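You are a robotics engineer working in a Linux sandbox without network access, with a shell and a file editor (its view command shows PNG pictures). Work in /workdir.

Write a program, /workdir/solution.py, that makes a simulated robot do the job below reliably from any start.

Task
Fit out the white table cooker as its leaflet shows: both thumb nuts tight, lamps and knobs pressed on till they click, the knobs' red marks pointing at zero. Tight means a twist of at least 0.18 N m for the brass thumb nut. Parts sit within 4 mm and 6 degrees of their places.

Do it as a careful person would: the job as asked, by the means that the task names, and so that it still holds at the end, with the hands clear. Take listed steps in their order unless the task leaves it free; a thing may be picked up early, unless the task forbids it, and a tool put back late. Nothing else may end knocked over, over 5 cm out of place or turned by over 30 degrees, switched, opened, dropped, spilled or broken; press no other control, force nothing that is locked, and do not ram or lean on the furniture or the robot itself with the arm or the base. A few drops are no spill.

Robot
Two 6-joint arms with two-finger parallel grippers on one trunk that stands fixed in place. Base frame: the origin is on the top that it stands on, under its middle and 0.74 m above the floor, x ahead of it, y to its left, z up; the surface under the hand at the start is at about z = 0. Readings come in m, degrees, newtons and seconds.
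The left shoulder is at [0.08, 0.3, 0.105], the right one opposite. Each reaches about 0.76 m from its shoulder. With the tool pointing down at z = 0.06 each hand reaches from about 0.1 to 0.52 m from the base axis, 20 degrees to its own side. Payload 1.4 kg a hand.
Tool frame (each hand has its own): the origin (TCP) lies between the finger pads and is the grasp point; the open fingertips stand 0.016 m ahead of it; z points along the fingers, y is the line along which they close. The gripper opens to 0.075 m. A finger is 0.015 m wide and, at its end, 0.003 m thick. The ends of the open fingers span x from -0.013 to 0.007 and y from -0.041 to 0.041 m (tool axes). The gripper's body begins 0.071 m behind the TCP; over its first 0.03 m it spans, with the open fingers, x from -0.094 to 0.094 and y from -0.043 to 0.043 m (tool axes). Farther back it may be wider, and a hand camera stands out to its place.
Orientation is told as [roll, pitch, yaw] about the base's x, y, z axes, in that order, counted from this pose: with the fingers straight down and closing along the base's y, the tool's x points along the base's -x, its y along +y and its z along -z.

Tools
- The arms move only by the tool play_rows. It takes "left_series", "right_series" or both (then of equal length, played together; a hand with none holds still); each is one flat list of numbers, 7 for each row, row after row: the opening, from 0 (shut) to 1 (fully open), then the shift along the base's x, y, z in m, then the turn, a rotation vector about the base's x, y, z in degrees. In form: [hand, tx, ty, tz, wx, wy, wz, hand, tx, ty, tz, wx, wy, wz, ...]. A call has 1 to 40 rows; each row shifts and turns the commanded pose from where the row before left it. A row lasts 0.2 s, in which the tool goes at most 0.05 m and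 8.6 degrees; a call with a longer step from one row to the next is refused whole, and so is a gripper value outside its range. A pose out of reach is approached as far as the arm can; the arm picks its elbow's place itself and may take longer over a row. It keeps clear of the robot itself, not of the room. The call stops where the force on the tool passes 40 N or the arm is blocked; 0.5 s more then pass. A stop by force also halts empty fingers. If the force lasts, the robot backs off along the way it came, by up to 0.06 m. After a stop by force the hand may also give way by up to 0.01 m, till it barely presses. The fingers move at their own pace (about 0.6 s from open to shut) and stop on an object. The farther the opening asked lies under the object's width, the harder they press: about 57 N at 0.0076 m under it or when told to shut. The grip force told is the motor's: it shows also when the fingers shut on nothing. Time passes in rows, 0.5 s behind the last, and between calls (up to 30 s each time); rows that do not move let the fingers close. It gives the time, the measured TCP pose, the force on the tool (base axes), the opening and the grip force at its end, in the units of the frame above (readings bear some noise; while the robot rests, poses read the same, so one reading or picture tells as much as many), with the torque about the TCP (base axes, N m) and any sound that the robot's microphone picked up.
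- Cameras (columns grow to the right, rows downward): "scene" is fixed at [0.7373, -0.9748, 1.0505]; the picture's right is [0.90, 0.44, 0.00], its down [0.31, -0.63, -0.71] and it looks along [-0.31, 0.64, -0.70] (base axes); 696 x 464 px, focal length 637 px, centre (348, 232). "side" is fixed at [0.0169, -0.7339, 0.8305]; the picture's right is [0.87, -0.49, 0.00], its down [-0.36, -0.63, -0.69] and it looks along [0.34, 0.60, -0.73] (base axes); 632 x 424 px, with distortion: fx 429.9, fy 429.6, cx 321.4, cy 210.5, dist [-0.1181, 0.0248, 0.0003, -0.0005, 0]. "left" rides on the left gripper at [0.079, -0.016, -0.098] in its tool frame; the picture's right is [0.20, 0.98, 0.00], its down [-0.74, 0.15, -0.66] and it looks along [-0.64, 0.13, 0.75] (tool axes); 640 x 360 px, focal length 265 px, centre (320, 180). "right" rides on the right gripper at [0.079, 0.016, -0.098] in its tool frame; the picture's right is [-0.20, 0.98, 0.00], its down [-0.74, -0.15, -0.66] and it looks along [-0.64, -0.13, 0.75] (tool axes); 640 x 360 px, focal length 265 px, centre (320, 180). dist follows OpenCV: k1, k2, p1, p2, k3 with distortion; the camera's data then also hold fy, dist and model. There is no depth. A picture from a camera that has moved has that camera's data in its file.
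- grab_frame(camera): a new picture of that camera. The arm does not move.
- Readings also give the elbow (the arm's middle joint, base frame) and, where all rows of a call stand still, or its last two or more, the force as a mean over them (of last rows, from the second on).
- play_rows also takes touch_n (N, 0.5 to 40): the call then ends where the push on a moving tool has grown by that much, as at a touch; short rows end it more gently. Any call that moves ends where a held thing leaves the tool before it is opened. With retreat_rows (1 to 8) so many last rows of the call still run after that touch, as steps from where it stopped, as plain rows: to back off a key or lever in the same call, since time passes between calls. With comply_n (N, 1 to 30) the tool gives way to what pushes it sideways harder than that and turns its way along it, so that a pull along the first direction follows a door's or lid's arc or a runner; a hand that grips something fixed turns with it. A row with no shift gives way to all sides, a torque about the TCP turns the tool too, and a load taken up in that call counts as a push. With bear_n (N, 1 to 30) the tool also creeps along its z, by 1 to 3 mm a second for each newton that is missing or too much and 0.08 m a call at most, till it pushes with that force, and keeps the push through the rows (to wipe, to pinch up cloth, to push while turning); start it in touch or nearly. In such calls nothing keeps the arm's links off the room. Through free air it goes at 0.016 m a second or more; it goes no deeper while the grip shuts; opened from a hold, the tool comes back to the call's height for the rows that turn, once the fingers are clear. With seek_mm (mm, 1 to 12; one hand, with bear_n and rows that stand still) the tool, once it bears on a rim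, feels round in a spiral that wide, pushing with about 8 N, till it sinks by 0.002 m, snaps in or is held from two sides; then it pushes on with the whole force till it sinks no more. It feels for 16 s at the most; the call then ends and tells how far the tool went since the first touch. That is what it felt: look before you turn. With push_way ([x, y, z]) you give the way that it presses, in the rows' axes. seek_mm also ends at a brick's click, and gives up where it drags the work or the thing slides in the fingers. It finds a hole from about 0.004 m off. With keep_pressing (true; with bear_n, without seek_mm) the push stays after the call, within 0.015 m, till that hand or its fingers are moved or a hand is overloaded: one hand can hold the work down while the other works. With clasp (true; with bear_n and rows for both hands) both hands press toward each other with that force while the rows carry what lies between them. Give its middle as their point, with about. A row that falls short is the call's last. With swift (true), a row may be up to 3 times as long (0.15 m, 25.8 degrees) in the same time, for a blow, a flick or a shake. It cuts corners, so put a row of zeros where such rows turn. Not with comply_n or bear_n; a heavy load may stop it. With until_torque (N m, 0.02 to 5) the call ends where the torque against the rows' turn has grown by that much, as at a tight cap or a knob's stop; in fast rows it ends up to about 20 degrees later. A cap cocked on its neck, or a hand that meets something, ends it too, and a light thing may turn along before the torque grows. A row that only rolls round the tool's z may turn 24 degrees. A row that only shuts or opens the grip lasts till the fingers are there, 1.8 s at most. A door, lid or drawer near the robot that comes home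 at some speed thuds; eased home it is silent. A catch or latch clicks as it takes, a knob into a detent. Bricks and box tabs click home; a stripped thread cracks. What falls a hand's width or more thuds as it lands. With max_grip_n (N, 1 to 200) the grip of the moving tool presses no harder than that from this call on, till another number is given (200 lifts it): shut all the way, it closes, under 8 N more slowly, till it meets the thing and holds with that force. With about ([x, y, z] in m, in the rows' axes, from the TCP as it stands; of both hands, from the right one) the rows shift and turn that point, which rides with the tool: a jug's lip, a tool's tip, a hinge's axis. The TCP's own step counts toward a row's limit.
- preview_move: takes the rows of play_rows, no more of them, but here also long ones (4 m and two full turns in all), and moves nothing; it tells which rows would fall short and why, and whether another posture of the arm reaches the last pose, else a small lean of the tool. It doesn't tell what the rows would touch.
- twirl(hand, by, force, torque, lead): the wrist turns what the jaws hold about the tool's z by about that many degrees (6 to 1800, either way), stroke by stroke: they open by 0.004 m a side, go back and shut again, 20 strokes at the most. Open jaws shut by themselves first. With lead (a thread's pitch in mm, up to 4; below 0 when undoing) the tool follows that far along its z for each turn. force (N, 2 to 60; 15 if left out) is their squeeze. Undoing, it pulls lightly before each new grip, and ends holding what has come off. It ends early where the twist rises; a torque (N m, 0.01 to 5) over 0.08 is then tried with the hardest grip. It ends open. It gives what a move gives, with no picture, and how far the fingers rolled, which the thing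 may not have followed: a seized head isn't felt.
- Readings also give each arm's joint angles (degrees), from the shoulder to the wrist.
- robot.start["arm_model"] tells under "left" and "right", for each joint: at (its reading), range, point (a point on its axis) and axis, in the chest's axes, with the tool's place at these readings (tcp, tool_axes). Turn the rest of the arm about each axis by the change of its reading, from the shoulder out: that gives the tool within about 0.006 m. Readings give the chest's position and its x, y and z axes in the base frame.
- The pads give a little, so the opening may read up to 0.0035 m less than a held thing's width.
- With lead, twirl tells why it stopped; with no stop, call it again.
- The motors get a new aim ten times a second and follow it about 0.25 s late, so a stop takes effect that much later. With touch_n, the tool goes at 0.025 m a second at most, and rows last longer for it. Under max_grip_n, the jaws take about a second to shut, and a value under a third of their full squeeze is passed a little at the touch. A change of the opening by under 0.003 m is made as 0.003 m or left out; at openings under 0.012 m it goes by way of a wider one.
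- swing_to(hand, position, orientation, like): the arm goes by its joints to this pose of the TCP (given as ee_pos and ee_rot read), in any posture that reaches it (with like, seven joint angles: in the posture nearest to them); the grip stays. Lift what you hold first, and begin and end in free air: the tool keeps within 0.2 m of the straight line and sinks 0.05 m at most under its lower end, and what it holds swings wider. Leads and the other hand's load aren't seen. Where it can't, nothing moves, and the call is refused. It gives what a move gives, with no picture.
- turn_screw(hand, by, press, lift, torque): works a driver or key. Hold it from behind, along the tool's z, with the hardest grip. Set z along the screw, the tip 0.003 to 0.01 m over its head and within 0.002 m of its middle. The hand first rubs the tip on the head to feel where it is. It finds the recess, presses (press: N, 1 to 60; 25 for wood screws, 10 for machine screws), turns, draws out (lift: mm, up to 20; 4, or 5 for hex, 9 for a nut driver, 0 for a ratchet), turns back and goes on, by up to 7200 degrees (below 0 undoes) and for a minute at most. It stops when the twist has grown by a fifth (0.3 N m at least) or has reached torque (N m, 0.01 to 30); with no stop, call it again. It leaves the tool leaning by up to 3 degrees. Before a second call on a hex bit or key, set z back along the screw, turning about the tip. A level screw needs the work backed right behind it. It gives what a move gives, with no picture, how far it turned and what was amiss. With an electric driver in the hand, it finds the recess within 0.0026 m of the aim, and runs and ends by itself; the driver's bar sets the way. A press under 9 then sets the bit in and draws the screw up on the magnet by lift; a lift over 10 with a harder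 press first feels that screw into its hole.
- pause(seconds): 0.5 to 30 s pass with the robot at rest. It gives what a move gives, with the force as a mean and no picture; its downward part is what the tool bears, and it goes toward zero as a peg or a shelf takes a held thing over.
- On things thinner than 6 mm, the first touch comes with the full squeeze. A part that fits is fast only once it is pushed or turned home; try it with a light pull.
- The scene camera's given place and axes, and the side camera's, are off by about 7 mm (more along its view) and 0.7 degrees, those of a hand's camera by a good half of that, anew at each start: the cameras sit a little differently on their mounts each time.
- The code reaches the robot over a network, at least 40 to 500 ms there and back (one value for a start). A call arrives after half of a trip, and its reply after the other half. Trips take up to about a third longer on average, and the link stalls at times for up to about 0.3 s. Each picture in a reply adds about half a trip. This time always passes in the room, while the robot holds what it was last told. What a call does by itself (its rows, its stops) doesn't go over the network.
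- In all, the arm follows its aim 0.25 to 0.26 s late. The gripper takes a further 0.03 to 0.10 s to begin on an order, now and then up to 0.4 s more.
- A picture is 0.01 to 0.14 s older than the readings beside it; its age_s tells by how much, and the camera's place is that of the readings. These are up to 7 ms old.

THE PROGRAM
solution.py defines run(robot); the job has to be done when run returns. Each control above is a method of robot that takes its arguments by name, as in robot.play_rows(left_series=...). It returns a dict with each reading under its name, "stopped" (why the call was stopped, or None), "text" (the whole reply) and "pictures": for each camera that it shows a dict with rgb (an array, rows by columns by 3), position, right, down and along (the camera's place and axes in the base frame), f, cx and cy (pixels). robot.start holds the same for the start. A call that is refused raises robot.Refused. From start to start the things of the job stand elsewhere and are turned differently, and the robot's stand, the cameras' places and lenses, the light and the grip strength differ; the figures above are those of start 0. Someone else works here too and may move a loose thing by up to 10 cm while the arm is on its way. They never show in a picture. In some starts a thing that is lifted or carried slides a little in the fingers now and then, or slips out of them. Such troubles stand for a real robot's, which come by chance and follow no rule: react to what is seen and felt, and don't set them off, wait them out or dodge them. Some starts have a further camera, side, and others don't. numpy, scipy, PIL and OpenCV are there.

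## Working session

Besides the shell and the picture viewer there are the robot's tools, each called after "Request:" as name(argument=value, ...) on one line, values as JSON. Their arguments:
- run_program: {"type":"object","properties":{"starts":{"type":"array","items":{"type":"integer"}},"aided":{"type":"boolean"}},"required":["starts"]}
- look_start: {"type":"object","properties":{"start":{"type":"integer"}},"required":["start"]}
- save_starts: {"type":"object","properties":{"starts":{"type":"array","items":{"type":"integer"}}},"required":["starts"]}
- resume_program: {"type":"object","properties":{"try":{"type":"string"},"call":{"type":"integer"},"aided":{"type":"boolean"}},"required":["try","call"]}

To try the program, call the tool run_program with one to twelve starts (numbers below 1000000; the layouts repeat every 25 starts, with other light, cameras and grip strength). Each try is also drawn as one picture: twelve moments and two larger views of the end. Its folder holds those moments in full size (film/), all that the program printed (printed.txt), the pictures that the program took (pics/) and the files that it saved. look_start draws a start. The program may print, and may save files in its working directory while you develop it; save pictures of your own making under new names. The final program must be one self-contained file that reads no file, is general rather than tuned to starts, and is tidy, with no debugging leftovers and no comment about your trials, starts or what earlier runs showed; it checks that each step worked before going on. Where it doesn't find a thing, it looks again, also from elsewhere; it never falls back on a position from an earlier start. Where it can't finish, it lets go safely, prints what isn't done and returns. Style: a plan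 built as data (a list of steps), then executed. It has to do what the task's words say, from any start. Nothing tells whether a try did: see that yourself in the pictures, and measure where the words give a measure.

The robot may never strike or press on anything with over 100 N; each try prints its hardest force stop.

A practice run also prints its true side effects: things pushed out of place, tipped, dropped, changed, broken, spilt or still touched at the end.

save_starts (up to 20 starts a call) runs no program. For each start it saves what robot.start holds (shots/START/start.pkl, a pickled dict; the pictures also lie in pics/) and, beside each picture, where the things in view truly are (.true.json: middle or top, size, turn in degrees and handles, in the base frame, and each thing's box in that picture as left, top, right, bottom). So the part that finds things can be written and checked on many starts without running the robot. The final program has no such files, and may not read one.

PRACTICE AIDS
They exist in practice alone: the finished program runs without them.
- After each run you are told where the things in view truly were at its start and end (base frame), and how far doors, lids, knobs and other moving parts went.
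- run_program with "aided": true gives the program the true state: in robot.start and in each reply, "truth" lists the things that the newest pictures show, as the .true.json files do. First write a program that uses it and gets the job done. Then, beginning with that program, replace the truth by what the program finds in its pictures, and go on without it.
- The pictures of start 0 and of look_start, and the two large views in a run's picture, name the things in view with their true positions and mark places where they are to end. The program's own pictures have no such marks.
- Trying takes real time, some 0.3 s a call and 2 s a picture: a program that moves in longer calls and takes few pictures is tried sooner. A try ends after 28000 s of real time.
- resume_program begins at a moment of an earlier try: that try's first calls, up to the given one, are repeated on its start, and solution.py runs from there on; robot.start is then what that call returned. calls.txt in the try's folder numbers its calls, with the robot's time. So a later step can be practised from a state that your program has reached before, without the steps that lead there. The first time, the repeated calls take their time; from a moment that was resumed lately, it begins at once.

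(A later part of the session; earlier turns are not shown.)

```bash
cd /workdir; ls; wc -l src/*.py dev/*.py
```

```text
dev
pics
runs
shots
solution.py
src
start0
v
vz.py
    98 src/a_base.py
   144 src/b_arm.py
   182 src/c_shape.py
   214 src/d_models.py
   190 src/e_vision.py
   327 src/f_world.py
   250 src/g_hand.py
   126 src/h_survey.py
   201 src/i_plan.py
   146 src/j_job.py
   225 src/k_job.py
    30 dev/ba.py
     9 dev/ba2.py
    36 dev/bun.py
     2 dev/bun2.py
    59 dev/cal.py
    28 dev/data.py
    28 dev/drive.py
    36 dev/exp7.py
    39 dev/fing.py
    20 dev/fric.py
    65 dev/hand0.py
    17 dev/jl.py
    28 dev/kfit.py
    25 dev/kfit2.py
    49 dev/kfit3.py
    74 dev/kin0.py
    38 dev/lib.py
     8 dev/m.py
    10 dev/mont.py
    23 dev/p1.py
    83 dev/pan0.py
    26 dev/rec.py
    10 dev/s1.py
    23 dev/s2.py
    11 dev/s3.py
     5 dev/show.py
    15 dev/st2.py
    17 dev/st3.py
    31 dev/stats.py
    18 dev/sv.py
    10 dev/t1.py
    38 dev/t2.py
    12 dev/t3.py
    11 dev/t4.py
    40 dev/t5.py
    17 dev/t6.py
    10 dev/t7.py
    16 dev/t8.py
    10 dev/t9.py
     8 dev/txt.py
    13 dev/v7.py
  3151 total
```

```bash
cd /workdir; cat src/a_base.py src/b_arm.py
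```

```text
import itertools
import math

import cv2
import numpy as np
from scipy import ndimage
from scipy.spatial.transform import Rotation

cv2.setNumThreads(1)

MM = 0.001
DEG = math.pi / 180
EX, EY, EZ = np.eye(3)
HANDS = ("left", "right")
FAR = 9.0
TRACE = False


# ------------------------------------------------------------------------------------------------
# Frames
# ------------------------------------------------------------------------------------------------

def rot(w):
    """Rotation matrix of a rotation vector."""
    return cv2.Rodrigues(np.asarray(w, float))[0]


def rotvec(R):
    return Rotation.from_matrix(R[:3, :3]).as_rotvec()


def frame(R=None, p=(0, 0, 0)):
    T = np.eye(4)
    if R is not None:
        T[:3, :3] = R
    T[:3, 3] = p
    return T


def shift(x=0.0, y=0.0, z=0.0):
    return frame(None, (x, y, z))


def turn(axis, angle):
    return frame(rot(np.asarray(axis, float) * angle))


def inv(T):
    return frame(T[:3, :3].T, -T[:3, :3].T @ T[:3, 3])


def apply(T, X):
    return np.asarray(X) @ T[:3, :3].T + T[:3, 3]


def unit(v):
    v = np.asarray(v, float)
    return v / np.maximum(np.linalg.norm(v, axis=-1, keepdims=True), 1e-12)


def norm(v):
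    return float(np.linalg.norm(v))


def wrap(angle, period=2 * math.pi):
    return (angle + period / 2) % period - period / 2


def moved(T, step):
    """T shifted by step[:3] and turned about its own origin by step[3:], both in outer axes."""
    return frame(rot(step[3:]) @ T[:3, :3], T[:3, 3] + step[:3])


def gap(A, B):
    """The step that takes frame B to frame A."""
    return np.r_[A[:3, 3] - B[:3, 3], rotvec(A[:3, :3] @ B[:3, :3].T)]


def yaw_of(T):
    return math.atan2(T[1, 0] - T[0, 1], T[0, 0] + T[1, 1])


def angle_between(a, b):
    return math.atan2(norm(np.cross(a, b)), float(np.dot(a, b)))


def swing(a, b):
    """The shortest rotation that takes direction a to direction b."""
    axis = np.cross(a, b)
    if norm(axis) < 1e-9:
        axis = np.cross(a, EX if abs(a[0]) < 0.9 else EY)
    return rot(unit(axis) * angle_between(a, b))


def stiffness(shift_sd, turn_sd):
    """Information matrix of a pose that is known within these deviations."""
    sd = np.r_[np.broadcast_to(shift_sd, 3), np.broadcast_to(turn_sd, 3)]
    return np.diag(sd ** -2.0)


# ------------------------------------------------------------------------------------------------
# Arm geometry, and the errors that lie between its readings and its true pose
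# ------------------------------------------------------------------------------------------------

DOWN = np.diag([-1.0, 1.0, -1.0])
JOINT_LOW = np.array([-140, -60, -60, -178, -86, -118]) * DEG
JOINT_HIGH = np.array([140, 118, 85, -2, 88, 118]) * DEG
SHOULDER_OUT, UPPER_ARM, FOREARM, FOREARM_RISE, WRIST_DROP = 0.02, 0.264, 0.245, 0.06, 0.074
WRIST_TO_TCP = np.array([0.044, 0.0, 0.1663])
LINK_MASS = (1.47, 0.98, 0.47, 0.4, 0.75)


def about_axis(k, angle):
    """Rotation matrices about coordinate axis k, for an array of angles."""
    R = np.zeros(np.shape(angle) + (3, 3))
    i, j = (k + 1) % 3, (k + 2) % 3
    R[..., k, k] = 1
    R[..., i, i] = R[..., j, j] = np.cos(angle)
    R[..., j, i] = np.sin(angle)
    R[..., i, j] = -R[..., j, i]
    return R


class Arm:
    """Joint angles are as the motors read them; true poses are in the frame of the work."""

    BASE, OFFSET, SAG, PLAY, MOUNT = slice(0, 6), slice(6, 12), slice(12, 18), slice(18, 24), slice(24, 30)
    TYPICAL = np.r_[np.zeros(18), np.array([-0.146, 0, 0, 0, 0, 0]) * DEG, np.zeros(6)]
    SPREAD = np.r_[0.03, 0.03, 0.01, np.array([1.2, 1.2, 4]) * DEG, np.full(6, 2.2 * DEG),
                   np.array([0.001, 0.05, 0.05, 0.4, 0.5, 1.3]) * DEG, np.full(6, 0.08 * DEG),
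                   np.full(3, 4 * MM), np.full(3, 0.35 * DEG)]

    def __init__(self, shoulder, mount):
        self.shoulder, self.mount_drawn = np.array(shoulder), mount
        self.side = np.sign(self.shoulder[1])
        self.error, self.doubt = self.TYPICAL.copy(), np.diag(self.SPREAD ** 2)
        self.white = np.ones(3, np.float32)

    def chain(self, q):
        """Tool frames as read, with the point and axis of each joint, for an array of postures."""
        q = np.asarray(q)
        pitch = np.cumsum(q[..., 1:4], -1)
        heading = about_axis(2, q[..., 0])
        upper, fore, wrist = (heading @ about_axis(1, pitch[..., k]) for k in range(3))
        roll = wrist @ about_axis(0, q[..., 4])
        first = self.shoulder + 0 * heading[..., 0]
        second = first + SHOULDER_OUT * heading[..., 0]
        third = second + UPPER_ARM * upper[..., 2]
        fourth = third + FOREARM * fore[..., 0] + FOREARM_RISE * fore[..., 2]
        centre = fourth - WRIST_DROP * wrist[..., 2]
        T = np.zeros(q.shape[:-1] + (4, 4))
        T[..., :3, :3] = roll @ about_axis(2, q[..., 5]) @ DOWN
        T[..., :3, 3] = centre + T[..., :3, :3] @ WRIST_TO_TCP
        T[..., 3, 3] = 1
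        across = heading[..., 1]
        return (T, np.stack([first, second, third, fourth, centre, centre], -2),
                np.stack([heading[..., 2], across, across, across, wrist[..., 0], roll[..., 2]], -2))

    def solve(self, T):
        """Joint angles for an array of tool frames as read; NaN beyond the arm's length."""
        R = T[..., :3, :3]
        centre = T[..., :3, 3] - R @ WRIST_TO_TCP - self.shoulder
        heading = np.arctan2(centre[..., 1], centre[..., 0])
        M = about_axis(2, -heading) @ R @ DOWN
        pitch = np.arctan2(M[..., 0, 2], M[..., 2, 2])
        out = np.hypot(centre[..., 0], centre[..., 1]) - SHOULDER_OUT + WRIST_DROP * np.sin(pitch)
        up = centre[..., 2] + WRIST_DROP * np.cos(pitch)
        fore = math.hypot(FOREARM, FOREARM_RISE)
        cosine = (out ** 2 + up ** 2 - UPPER_ARM ** 2 - fore ** 2) / (2 * UPPER_ARM * fore)
        bend = np.arccos(np.where(np.abs(cosine) < 1, cosine, np.nan))
        lean = np.arctan2(out, up) - np.arctan2(fore * np.sin(bend), UPPER_ARM + fore * np.cos(bend))
        elbow = bend - math.atan2(FOREARM, FOREARM_RISE)
        return np.stack([heading, lean, elbow, pitch - lean - elbow, -np.arcsin(np.clip(M[..., 1, 2], -1, 1)),
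                         np.arctan2(M[..., 1, 0], M[..., 1, 1])], -1)

    def weight_torque(self, q):
        T, points, axes = self.chain(q)
        middles = [points[..., 1:3, :].mean(-2), points[..., 2:4, :].mean(-2), points[..., 4, :], points[..., 4, :],
                   T[..., :3, 3] + T[..., :3, :3] @ np.array([-0.03, 0, -0.1])]
        torque = np.zeros(np.shape(q))
        for link, (mass, middle) in enumerate(zip(LINK_MASS, middles)):
            lever = middle[..., None, :] - points
            torque[..., :link + 2] += 9.81 * mass * (lever[..., 0] * axes[..., 1]
                                                     - lever[..., 1] * axes[..., 0])[..., :link + 2]
        return torque

    def bend(self, q, way):
        return self.error[self.OFFSET] + self.error[self.SAG] * self.weight_torque(q) + self.error[self.PLAY] * way

    @property
    def base(self):
        return moved(frame(None, self.shoulder), self.error[self.BASE]) @ frame(None, -self.shoulder)

    @property
    def mount(self):
        return moved(self.mount_drawn, self.error[self.MOUNT])

    def tool(self, q, way=0):
        """True tool frames; way tells in which sense each joint moved last."""
        return self.base @ self.chain(q + self.bend(q, way))[0]

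    def posture(self, T, way=0):
        """Joint readings at which the tool truly is at T."""
        q = self.solve(inv(self.base) @ T)
        return q - self.bend(q - self.error[self.OFFSET], way)

    def jacobian(self, q, point=None):
        """Shift of a point (the TCP by default) and turn of the tool, for each joint's turn."""
        T, points, axes = self.chain(q)
        spot = T[:3, 3] if point is None else apply(T, point)
        return np.vstack([np.cross(axes, spot - points).T, axes.T])

    def camera_slopes(self, q, way):
        """The true camera frame and its change with each of the errors."""
        true = q + self.bend(q, way)
        base, T = self.base, self.tool(q, way)
        C = T @ self.mount
        by_base = np.eye(6)
        by_base[:3, 3:] = np.cross(np.eye(3), C[:3, 3] - apply(base, self.shoulder)).T
        by_joint = np.kron(np.eye(2), base[:3, :3]) @ self.jacobian(true, self.mount[:3, 3])
        return C, np.hstack([by_base, by_joint, by_joint * self.weight_torque(q), by_joint * way,
                             np.kron(np.eye(2), T[:3, :3])])

    def calibrate(self, sightings, mounts=()):
        """Fits the errors to lists of (q, way, camera frame, information) and of (mount frame, information)."""
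        for _ in range(5):
            H = np.diag(self.SPREAD ** -2.0)
            g = H @ (self.TYPICAL - self.error)
            for q, way, seen, information in sightings:
                C, slopes = self.camera_slopes(q, way)
                H += slopes.T @ information @ slopes
                g += slopes.T @ information @ gap(seen, C)
            for seen, information in mounts:
                H[self.MOUNT, self.MOUNT] += information
                g[self.MOUNT] += information @ gap(seen, self.mount)
            self.error = self.error + np.linalg.solve(H, g)
        self.doubt = np.linalg.inv(H)


def room_in_joints(q):
    """How far the joints are from their limits, for an array of postures."""
    return np.nan_to_num(np.minimum(q - JOINT_LOW, JOINT_HIGH - q), nan=-1).min(-1)
```

```bash
cd /workdir; cat src/c_shape.py src/d_models.py
```

```text
# ------------------------------------------------------------------------------------------------
# Paints, and shapes made of painted convex solids
# ------------------------------------------------------------------------------------------------

# Usual colour; spread of log brightness, of warmth (red to blue) and of greenness; warmth gained with brightness.
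PAINTS = {
    "table": ((105, 88, 70), 0.34, 0.06, 0.020, -0.02),
    "board": ((133, 108, 80), 0.36, 0.07, 0.020, -0.05),
    "edge": ((80, 60, 40), 0.35, 0.10, 0.022, 0.0),
    "bore": ((33, 24, 17), 0.45, 0.30, 0.080, 0.2),
    "room": ((135, 135, 133), 0.35, 0.09, 0.025, 0.0),
    "finger": ((52, 52, 51), 0.35, 0.05, 0.018, 0.0),
    "rim": ((190, 190, 185), 0.22, 0.04, 0.015, -0.06),
    "wall": ((104, 102, 96), 0.28, 0.08, 0.015, -0.1),
    "floor": ((110, 118, 124), 0.20, 0.025, 0.013, -0.03),
    "black": ((29, 28, 27), 0.38, 0.12, 0.025, 0.05),
    "steel": ((77, 84, 88), 0.25, 0.07, 0.015, 0.1),
    "shine": ((135, 137, 137), 0.33, 0.07, 0.015, 0.0),
    "mirror": ((102, 87, 68), 0.36, 0.20, 0.025, -0.1),
    "plate": ((125, 130, 133), 0.33, 0.07, 0.018, 0.0),
    "spring": ((70, 68, 68), 0.42, 0.12, 0.020, -0.1),
    "yellow": ((160, 134, 40), 0.36, 0.20, 0.045, -0.25),
    "brass": ((132, 103, 35), 0.40, 0.20, 0.04, -0.4),
    "white": ((160, 158, 152), 0.33, 0.06, 0.015, -0.15),
    "ceramic": ((122, 117, 107), 0.36, 0.06, 0.015, -0.12),
    "lid": ((114, 108, 101), 0.28, 0.04, 0.015, -0.12),
    "case": ((34, 29, 24), 0.28, 0.13, 0.025, 0.0),
    "blue": ((74, 96, 142), 0.34, 0.18, 0.028, 0.5),
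    "red": ((180, 59, 51), 0.28, 0.16, 0.06, -0.55),
    "orange": ((203, 141, 46), 0.24, 0.20, 0.035, -0.7),
    "ring": ((168, 169, 174), 0.20, 0.03, 0.013, -0.05),
    "coil": ((105, 106, 110), 0.33, 0.03, 0.015, 0.0),
    "liner": ((75, 74, 75), 0.33, 0.08, 0.016, 0.0),
    "panel": ((68, 68, 71), 0.32, 0.04, 0.016, 0.0),
}
PAINT = {name: k for k, name in enumerate(PAINTS)}
COLOUR, SHADE, WARMTH, GREENNESS, WARMING = (np.array(column, float) for column in zip(*PAINTS.values()))


class Solid:
    """A convex solid between two rings of corners, with a paint for its sides and one for its top."""

    def __init__(self, low, high, paint, top=None, smooth=False, step=1.5 * MM):
        self.low, self.high = np.array(low, float), np.array(high, float)
        self.paint, self.top, self.smooth, self.step = paint, top or paint, smooth, step

    def at(self, T):
        return Solid(apply(T, self.low), apply(T, self.high), self.paint, self.top, self.smooth, self.step)


def box(x, y, z, paint, **options):
    """A box from its ranges in millimetres."""
    ring = [(x[0], y[0]), (x[1], y[0]), (x[1], y[1]), (x[0], y[1])]
    low, high = (np.array([(a, b, c) for a, b in ring]) * MM for c in z)
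    return Solid(low, high, paint, **options)


def drum(radius, z, paint, centre=(0, 0), taper=0.0, sides=16, **options):
    """An upright cylinder, cone or (with few sides) prism; millimetres."""
    a = np.arange(sides) * 2 * math.pi / sides
    smooth = sides > 8
    grow = 2 / (1 + math.cos(math.pi / sides)) if smooth else 1
    low, high = (np.c_[centre[0] + r * grow * np.cos(a), centre[1] + r * grow * np.sin(a), np.full(sides, c)] * MM
                 for r, c in zip((radius, radius - taper), z))
    return Solid(low, high, paint, smooth=smooth, **options)


def hoop(inner, outer, z, paint, sides=32, **options):
    """A ring wall made of wedges; millimetres."""
    a = math.pi / sides
    grow = 2 / (1 + math.cos(a))
    ring = [(r * math.cos(a), r * math.sin(s * a)) for r, s in ((inner, -1), (outer, -1), (outer, 1), (inner, 1))]
    wedge = Solid(*(np.array([(x * grow, y * grow, c) for x, y in ring]) * MM for c in z), paint, **options)
    return [wedge.at(turn(EZ, 2 * a * k)) for k in range(sides)]


class Shape:
    """Solids with what is needed to cast rays at them and to draw their edges."""

    def __init__(self, solids):
        self.solids = list(solids)
        width = max(len(s.low) for s in self.solids) + 2
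        count = len(self.solids)
        self.normal, self.offset = np.zeros((count, width, 3)), np.ones((count, width))
        self.paint = np.zeros((count, width), int)
        self.centre, self.radius = np.zeros((count, 3)), np.zeros(count)
        edges = []
        for i, s in enumerate(self.solids):
            n = len(s.low)
            corners = np.vstack([s.low, s.high])
            centre = self.centre[i] = corners.mean(0)
            self.radius[i] = np.linalg.norm(corners - centre, axis=1).max()
            low2, high2 = np.roll(s.low, -1, 0), np.roll(s.high, -1, 0)
            normals = unit(np.vstack([np.cross(high2 - s.low, s.high - low2),
                                      np.cross(s.low, low2).sum(0), np.cross(s.high, high2).sum(0)]))
            spots = np.vstack([(s.low + low2 + s.high + high2) / 4, s.low.mean(0), s.high.mean(0)])
            normals *= np.sign(np.sum(normals * (spots - centre), 1))[:, None]
            self.normal[i, :n + 2], self.offset[i, :n + 2] = normals, np.sum(normals * spots, 1)
            self.paint[i, :n + 1], self.paint[i, n + 1] = PAINT[s.paint], PAINT[s.top]
            side = np.arange(n)
            begin, end = np.vstack([s.low, s.high, s.low]), np.vstack([low2, high2, s.high])
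            one, two = np.r_[side, side, side], np.r_[side * 0 + n, side * 0 + n + 1, np.roll(side, 1)]
            length = np.linalg.norm(end - begin, axis=1)
            pieces = np.maximum(np.round(length / s.step), length > 0.6 * MM).astype(int)
            pieces[:n] *= length[-1] > 0.3 * MM
            k = np.repeat(np.arange(3 * n), pieces)
            along = (np.arange(len(k)) - np.repeat(np.cumsum(pieces) - pieces, pieces) + 0.5) / pieces[k]
            edges.append(np.c_[begin[k] + along[:, None] * (end - begin)[k], unit(end - begin)[k],
                               normals[one[k]], normals[two[k]], s.smooth & (k >= 2 * n)])
        edges = np.vstack(edges)
        self.points, self.tangents = edges[:, 0:3], edges[:, 3:6]
        self.face_a, self.face_b, self.smooth = edges[:, 6:9], edges[:, 9:12], edges[:, 12] > 0
        self.corners = np.vstack([np.vstack([s.low, s.high]) for s in self.solids])
        self.middle = (self.corners.min(0) + self.corners.max(0)) / 2
        self.reach = np.linalg.norm(self.corners - self.middle, axis=1).max()

    def skin(self, count=100):
        """Samples of the outer surface, enough of each paint: points, normals, paints and areas."""
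        rng = np.random.default_rng(0)
        quads, normals, paints = [], [], []
        for s, normal, paint in zip(self.solids, self.normal, self.paint):
            n = len(s.low)
            for a, b, faces in ((s.low, s.high, np.arange(n)), (s.low, s.low * 0 + s.low.mean(0), [n] * n),
                                (s.high, s.high * 0 + s.high.mean(0), [n + 1] * n)):
                quads.append(np.stack([a, np.roll(a, -1, 0), np.roll(b, -1, 0), b], 1))
                normals.append(normal[faces])
                paints.append(paint[faces])
        quads, normals, paints = np.vstack(quads), np.vstack(normals), np.concatenate(paints)
        corners = np.vstack([quads[:, :3], quads[:, [0, 2, 3]]])
        areas = np.linalg.norm(np.cross(corners[:, 1] - corners[:, 0], corners[:, 2] - corners[:, 0]), axis=1) / 2
        k = np.searchsorted(np.cumsum(areas), (np.arange(40 * count) + 0.5) * areas.sum() / (40 * count))
        points = np.einsum("nk,nkc->nc", rng.dirichlet(np.ones(3), len(k)), corners[k])
        normals, paints = normals[k % len(quads)], paints[k % len(quads)]
        outside = np.ones(len(k), bool)
        for normal, offset in zip(self.normal, self.offset):
            outside &= ((points + 0.05 * MM * normals) @ normal.T > offset).any(1)
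        chosen, shares = [], []
        for paint in np.unique(paints[outside]):
            own = np.flatnonzero(outside & (paints == paint))
            number = min(len(own), max(14, count * len(own) // outside.sum()))
            chosen += list(own[((np.arange(number) + 0.5) * len(own) / number).astype(int)])
            shares += [len(own) / number * areas.sum() / len(k)] * number
        return points[chosen], normals[chosen], paints[chosen], np.array(shares)

    def cast(self, eye, rays):
        """Distance, paint and normal of what each unit ray hits first; FAR and -1 for a miss."""
        to = self.centre - eye
        reach = rays @ to.T
        ray, solid = np.nonzero((reach * reach > np.sum(to * to, 1) - self.radius ** 2) & (reach > -self.radius))
        rate = np.einsum("pkc,pc->pk", self.normal[solid], rays[ray])
        room = (self.offset - self.normal @ eye)[solid]
        t = room / np.where(np.abs(rate) < 1e-12, 1e-12, rate)
        enter = np.where(rate <= -1e-12, t, -np.inf)
        face = enter.argmax(1)
        near = enter[np.arange(len(face)), face]
        hit = np.flatnonzero((near < np.where(rate > -1e-12, t, np.inf).min(1, initial=np.inf)) & (near > 0))
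        hit = hit[np.argsort(-near[hit])]
        depth, paint, normal = np.full(len(rays), FAR), np.full(len(rays), -1), np.zeros((len(rays), 3))
        depth[ray[hit]] = near[hit]
        paint[ray[hit]] = self.paint[solid[hit], face[hit]]
        normal[ray[hit]] = self.normal[solid[hit], face[hit]]
        return depth, paint, normal

    def outline(self, eye, keep=True):
        """Edge samples that show from the eye: indices, outward directions, paints inside and outside."""
        sight = self.points - eye
        a, b = np.sum(sight * self.face_a, 1) < 0, np.sum(sight * self.face_b, 1) < 0
        k = np.flatnonzero(((a != b) | (a & b & ~self.smooth)) & keep)
        distance = np.linalg.norm(sight[k], axis=1)
        rays = sight[k] / distance[:, None]
        cross = np.cross(rays, self.tangents[k])
        steep = np.linalg.norm(cross, axis=1) > 0.25
        cross = unit(cross)
        cross *= np.where(np.sum(cross * (self.face_a[k] + self.face_b[k]), 1) < 0, -1, 1)[:, None]
        both = self.cast(eye, unit(np.vstack([rays - 0.0015 * cross, rays + 0.0015 * cross])))
        (d1, d2), (p1, p2), (n1, n2) = (np.split(column, 2) for column in both)
        own = np.abs(np.minimum(d1, d2) - distance) < 2 * MM
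        real = (p1 != p2) | (np.sum(n1 * n2, 1) < 0.8) | (np.abs(d1 - d2) > 3 * MM)
        good = own & real & steep & (p1 >= 0)
        return k[good], cross[good], p1[good], p2[good]


# ------------------------------------------------------------------------------------------------
# The things, in millimetres
# ------------------------------------------------------------------------------------------------

# Cross-sections of a finger from the tip back: z, camera side, far side, thickness at each of the two.
FINGER = np.array([[14.2, 6.2, -5.3, 2.7, 2], [-8.5, 5.8, -23.6, 6.7, 4], [-25, 7, -34.2, 11.2, 6],
                   [-42.5, 6.4, -49.2, 20.4, 8], [-56, 9, -62, 23, 10], [-68, 15, -94, 24, 12]])


def gripper_solids(side, width):
    """The fingers and what the hand's own camera sees of the body, in the tool frame."""
    half = width / 2 / MM
    solids = [box((-60, 22), (-48, 48), (-92, -66), "finger", step=FAR)]
    for s in (1, -1):
        rings = [np.array([(back, s * half, z), (front, s * half, z), (front, s * (half + thick), z),
                           (back, s * (half + thin), z)]) * MM for z, front, back, thick, thin in FINGER]
        solids += [Solid(a, b, "finger") for a, b in zip(rings, rings[1:])]
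        solids.append(box((-60, 17), sorted((s * (half - 40), s * (half + 31))), (-76, -62), "finger", step=FAR))
    return solids


REGULATOR_AT, CAPACITOR_AT, TERMINAL_AT, ELEMENT_AT, STUD_AT = (106, 98), (66, 0), (-112, 0), (-14, 98), (106, 166)
LAMP_AT = 28
PEGS_AT = [(ELEMENT_AT[0] + 52 * math.cos(a * DEG), s * ELEMENT_AT[1] + 52 * math.sin(a * DEG))
           for s in (1, -1) for a in (120, 240, 0)]


def pan_solids():
    solids = [box((-142, 142), (-202, 202), (5, 8), "floor", step=FAR)]
    pockets = [(CAPACITOR_AT, 8.5, 14, 8.4), (TERMINAL_AT, 12, 22, 10.3)]
    for s in (1, -1):
        solids += [box(sorted((s * 143, s * 140)), (-203, 203), (5, 29), "wall", top="rim", step=5 * MM),
                   box((-143, 143), sorted((s * 203, s * 200)), (5, 29), "wall", top="rim", step=5 * MM),
                   drum(8, (8, 39), "steel", (STUD_AT[0], s * STUD_AT[1]), sides=6, top="shine"),
                   drum(2.5, (39, 53), "shine", (STUD_AT[0], s * STUD_AT[1]), sides=10)]
        solids += [drum(3, (8, 42), "steel", (-110.4, s * ELEMENT_AT[1] + y), sides=10, top="shine")
                   for y in (-23.5, 23.5)]
        for angle in (45, 135, 225, 315):
            place = shift(ELEMENT_AT[0] * MM, s * ELEMENT_AT[1] * MM) @ turn(EZ, angle * DEG)
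            stem, flare = box((84, 85.5), (-6, 6), (8, 34), "steel"), box((87.7, 89), (-6, 6), (0, 39), "steel")
            solids += [stem.at(place), Solid(stem.high, flare.high, "shine").at(place)]
        pockets.append(((REGULATOR_AT[0], s * REGULATOR_AT[1]), 18, 22, 10.4))
    for ((x, y), wide, long, mouth), s in itertools.product(pockets, (1, -1)):
        solids.append(box((x - wide - 2.6, x + wide + 2.6), sorted((y + s * long, y + s * (long + 2.6))), (8, 14),
                          "black", step=2.1 * MM))
        solids += [box(sorted((x + r * wide, x + r * (wide + 2.6))), sorted((y + s * mouth, y + s * (long + 2.6))),
                       (8, 14), "black", step=2.1 * MM) for r in (1, -1)]
    return solids + [drum(3.5, (8, 18.5), "steel", at, sides=10, top="shine") for at in PEGS_AT]


def board_solids(long, wide):
    return [box((-long, long), (-wide, wide), (0, 7.6), "edge", top="board", step=6 * MM)]


def rack_solids():
    """The board with the holder for the lamps and the pegs for the springs."""
    solids = board_solids(174.5, 99.5) + [box((71.4, 165.8), (55.1, 84.8), (7, 28), "edge", top="board", step=3 * MM)]
    for x in (94, 146):
        solids.append(drum(5.6, (27, 28.1), "bore", (x, 70), sides=10))
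        solids += [drum(3.2, (7, 16), "edge", (x, y), top="board", sides=10) for y in (-70, -24, 22)]
    return solids


def rest_solids():
    return board_solids(28, 197) + [box((-22, 22), (y - 9, y + 9), (7, 24), "edge") for y in (-130, 130)]


def bench_solids():
    """The bench top, with its origin on the front edge."""
    return [box((-1000, 0), (-1000, 1000), (-40, 0), "table", step=10 * MM)]


def stand_solids():
    """The robot's own pole, and the plates and feet of its arms."""
    solids = [drum(57, (0, 45), "liner", step=FAR), drum(40, (45, 400), "liner", step=FAR)]
    for y in (-300, 300):
        solids += [box((22, 98), (y - 100, y + 100), (0, 6), "panel", step=FAR),
                   drum(48, (6, 160), "finger", (60, y), step=FAR)]
    return solids


def regulator_solids():
    solids = [box((-16.8, 16.8), (-20.8, 20.8), (0, 17.2), "case"),
              box((-16.8, 16.8), (-20.8, 20.8), (17.2, 23), "mirror", top="plate"),
              box((7.4, 16.4), (-19.8, 19.8), (22, 23.1), "blue"), box((15, 16.9), (-16, 16), (5, 13.6), "blue"),
              drum(3, (23, 46.5), "mirror", sides=10, top="shine")]
    return solids + [box((-13.8, -12.8), (y - 3, y + 3), (23, 26), "brass") for y in (-13.8, 13.8)]


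def terminal_solids():
    solids = [box((-10.8, 10.8), (-20.8, 20.8), (0, 18.6), "white")]
    for y in (-13, 0, 13):
        solids += [drum(3.3, (18, 18.9), "brass", (0, y), sides=10),
                   drum(2.8, (-10.9, 10.9), "black", (-7.8, y), sides=10).at(turn(EY, 90 * DEG))]
    return solids


def element_solids():
    solids = hoop(68.6, 80.7, (8.7, 27.2), "liner", top="ring", step=4 * MM)
    solids += hoop(80.7, 82.6, (0, 19), "mirror", step=4 * MM)
    return solids + [drum(80, (0, 8.7), "coil", step=FAR), box((-105.2, -84.4), (-17.8, 17.8), (6, 24.4), "ceramic"),
                     box((-102.2, -87.4), (-14.8, 14.8), (24, 24.9), "lid"),
                     box((-69, 25), (-1.6, 1.6), (17, 20), "rim", step=4 * MM)]


def panel_solids():
    solids = [box((-28, 28), (-185, 185), (0, 3), "panel", step=4 * MM)]
    for s, paint in ((-1, "orange"), (1, "red")):
        solids += [drum(11.3, (2, 3.1), paint, (0, s * LAMP_AT)), drum(5.5, (2, 3.2), "bore", (0, s * LAMP_AT)),
                   drum(4.9, (2, 3.1), "bore", (0, s * REGULATOR_AT[1]), sides=12),
                   drum(3.5, (2, 3.1), "bore", (0, s * STUD_AT[1]), sides=10)]
    return solids


def nut_solids():
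    return [drum(13.1, (5, 14), "brass", sides=20), drum(6.2, (0, 5), "brass"),
            drum(2.6, (-0.1, 14.1), "bore", sides=10)]


def lamp_solids(paint):
    return [drum(3.3, (0, 4), "black", taper=-1.4, sides=12), drum(4.7, (4, 17), "black", sides=12),
            drum(7.6, (17, 19), "mirror"), drum(7.3, (19, 27.3), paint)]


def knob_solids():
    return [drum(16.8, (0, 16.8), "white", taper=0.4, sides=24), box((-15.2, -1.7), (-1.4, 1.4), (16, 17), "red"),
            box((-17, -14), (-1.4, 1.4), (5, 16), "red"), drum(3.2, (-0.1, 1), "bore", sides=10)]


class Kind:
    """A sort of thing: its shape, the turns that leave it the same, how it may lie and how it may be held.

    ups are its own directions that may point up at rest; rests those with which it may be put down.
    A pinch is a point (mm), the direction along
    which the fingers close on it, the width there, and how far past the point their tips may reach.
    alike are the moves that keep its outline; the paints in marks, seen against those in plain, tell them apart.
    """

    def __init__(self, name, solids, same=1, either_end=False, is_round=False, ups=(EZ,), pinches=(), mass=0.0,
                 alike=(), marks=(), plain=(), rests=None):
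        self.name, self.shape, self.is_round, self.mass = name, Shape(solids), is_round, mass
        self.ups = [unit(up) for up in ups]
        self.rests = [unit(up) for up in rests or ups]
        self.spins, self.squeeze = same > 2, 200 if mass else 30
        turns = [turn(EZ, 2 * math.pi * k / same) for k in range(same)]
        flip = frame(None, self.shape.middle) @ turn(EX, math.pi) @ frame(None, -self.shape.middle)
        self.same = np.array(turns + [flip @ T for T in turns] * either_end)
        self.skin = self.shape.skin(300 if self.shape.reach > 0.05 else 100)
        self.feet = self.shape.points[::len(self.shape.points) // 120 + 1]
        self.alike = np.array(alike)
        if marks:
            dense = self.shape.skin(600)
            marked = np.isin(dense[2], [PAINT[name] for name in marks])
            self.marks, self.plain = [column[marked] for column in dense], np.array([PAINT[name] for name in plain])
        if not pinches:
            return
        grasps = []
        angles = np.arange(-15, 16, 7.5) if mass else np.arange(-180, 180, 7.5)
        for (point, closing, width, depths), sense, angle in itertools.product(pinches, (1, -1), angles * DEG):
            across = sense * unit(closing)
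            along = rot(across * angle) @ -EZ
            grasps += [(frame(np.c_[np.cross(across, along), across, along],
                              np.array(point) * MM + along * (depth * MM - FINGERTIP)), width * MM, depth * MM)
                       for depth in depths]
        self.grasps, self.widths, self.depths = map(np.array, zip(*grasps))

    def resting(self, up, yaw=0.0, spin=0.0):
        """Its frames, for arrays of angles, with the middle above the origin and the lowest corner at height 0."""
        tipped = swing(up, EZ)
        T = np.zeros(np.shape(yaw) + (4, 4))
        T[..., :3, :3] = about_axis(2, yaw) @ tipped @ about_axis(2, spin + 0 * yaw)
        T[..., :2, 3] = -(T[..., :3, :3] @ self.shape.middle)[..., :2]
        T[..., 2, 3], T[..., 3, 3] = -(self.shape.corners @ tipped[2]).min(), 1
        return T


def all_round(radius, height, width, depths, count):
    """Pinches at equal angles about a thing's axis."""
    return [((radius * math.cos(a), radius * math.sin(a), height), (math.cos(a), math.sin(a), 0), width, depths)
            for a in np.arange(count) * (2 if radius else 1) * math.pi / count]


def turns_about(axis, count, height=0.0):
    """Turns at equal angles about an axis through a point of a thing's own z axis."""
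    return [shift(z=height * MM) @ turn(axis, 2 * math.pi * k / count) @ shift(z=-height * MM) for k in range(count)]


FINGERTIP = 15 * MM
PAN, BOARD, RACK = Kind("pan", pan_solids()), Kind("board", board_solids(173, 105)), Kind("rack", rack_solids())
REST, STAND, BENCH = Kind("rest", rest_solids()), Kind("stand", stand_solids()), Kind("bench", bench_solids())
SPRING = Kind("support spring", [drum(7.2, (0, 19.8), "spring")], 24, True, True, (EZ, EX),
              [((0, 0, z), EY, 15, (3, 7)) for z in (10, 14)])
CAPACITOR = Kind("capacitor", [box((-7.4, 7.4), (-12.9, 12.9), (0, 22), "yellow")], 2, True, False, (EZ, EX, EY),
                 [((0, 0, z), way, width, (3, 7)) for z in (11, 15) for way, width in ((EX, 15), (EY, 26))])
TERMINAL = Kind("terminal block", terminal_solids(), 2, ups=(EZ, EX, EY, -EZ),
                pinches=[((0, 0, z), way, width, (3, 7)) for z in (10, 14) for way, width in ((EX, 22), (EY, 42))],
                alike=turns_about(EY, 4, 9.3), marks=("brass", "black"), plain=("white",))
REGULATOR = Kind("energy regulator", regulator_solids(), ups=(EZ, EX, -EX, EY, -EY),
                 pinches=[((0, 0, z), way, width, (3, 7)) for z in (12, 16) for way, width in ((EX, 34), (EY, 42))],
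                 alike=turns_about(EZ, 2), marks=("blue",), plain=("case", "plate", "mirror"))
ELEMENT = Kind("element", element_solids(), is_round=True, pinches=all_round(75.5, 19, 14, (3.5,), 24), mass=0.3,
               alike=turns_about(EZ, 120), marks=("lid",), plain=("table", "board", "ring", "coil", "panel"))
PANEL = Kind("control panel", panel_solids(), mass=0.17,
             pinches=[((0, y, 1.5), EX, 56, (9,)) for y in (-50, -25, 0, 25, 50)], marks=("orange", "red"), plain=("panel",),
             alike=[shift(y=y * MM) @ T for y in range(-150, 151, 3) for T in turns_about(EZ, 2)])
NUT = Kind("thumb nut", nut_solids(), 24, False, True, (EZ, -EZ, EX, (5, 0, 7)), [((0, 0, 9.5), EY, 26, (3, 6))],
           rests=(EZ, EX))
LAMPS = {paint: Kind(paint + " lamp", lamp_solids(paint), 24, False, True, (EZ, -EZ, (5, 0, 1)),
                     [((0, 0, 23), EY, 15, (3, 5)), ((0, 0, 9), EY, 10, (3,))], rests=((5, 0, 1),))
         for paint in ("orange", "red")}
KNOB = Kind("knob", knob_solids(), 1, False, True, (EZ, -EZ, EX), all_round(0, 9.5, 34, (3, 7), 12),
            alike=[A @ B for A in turns_about(EX, 2, 8.4) for B in turns_about(EZ, 90)], marks=("red", "bore"), plain=("white",))
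```

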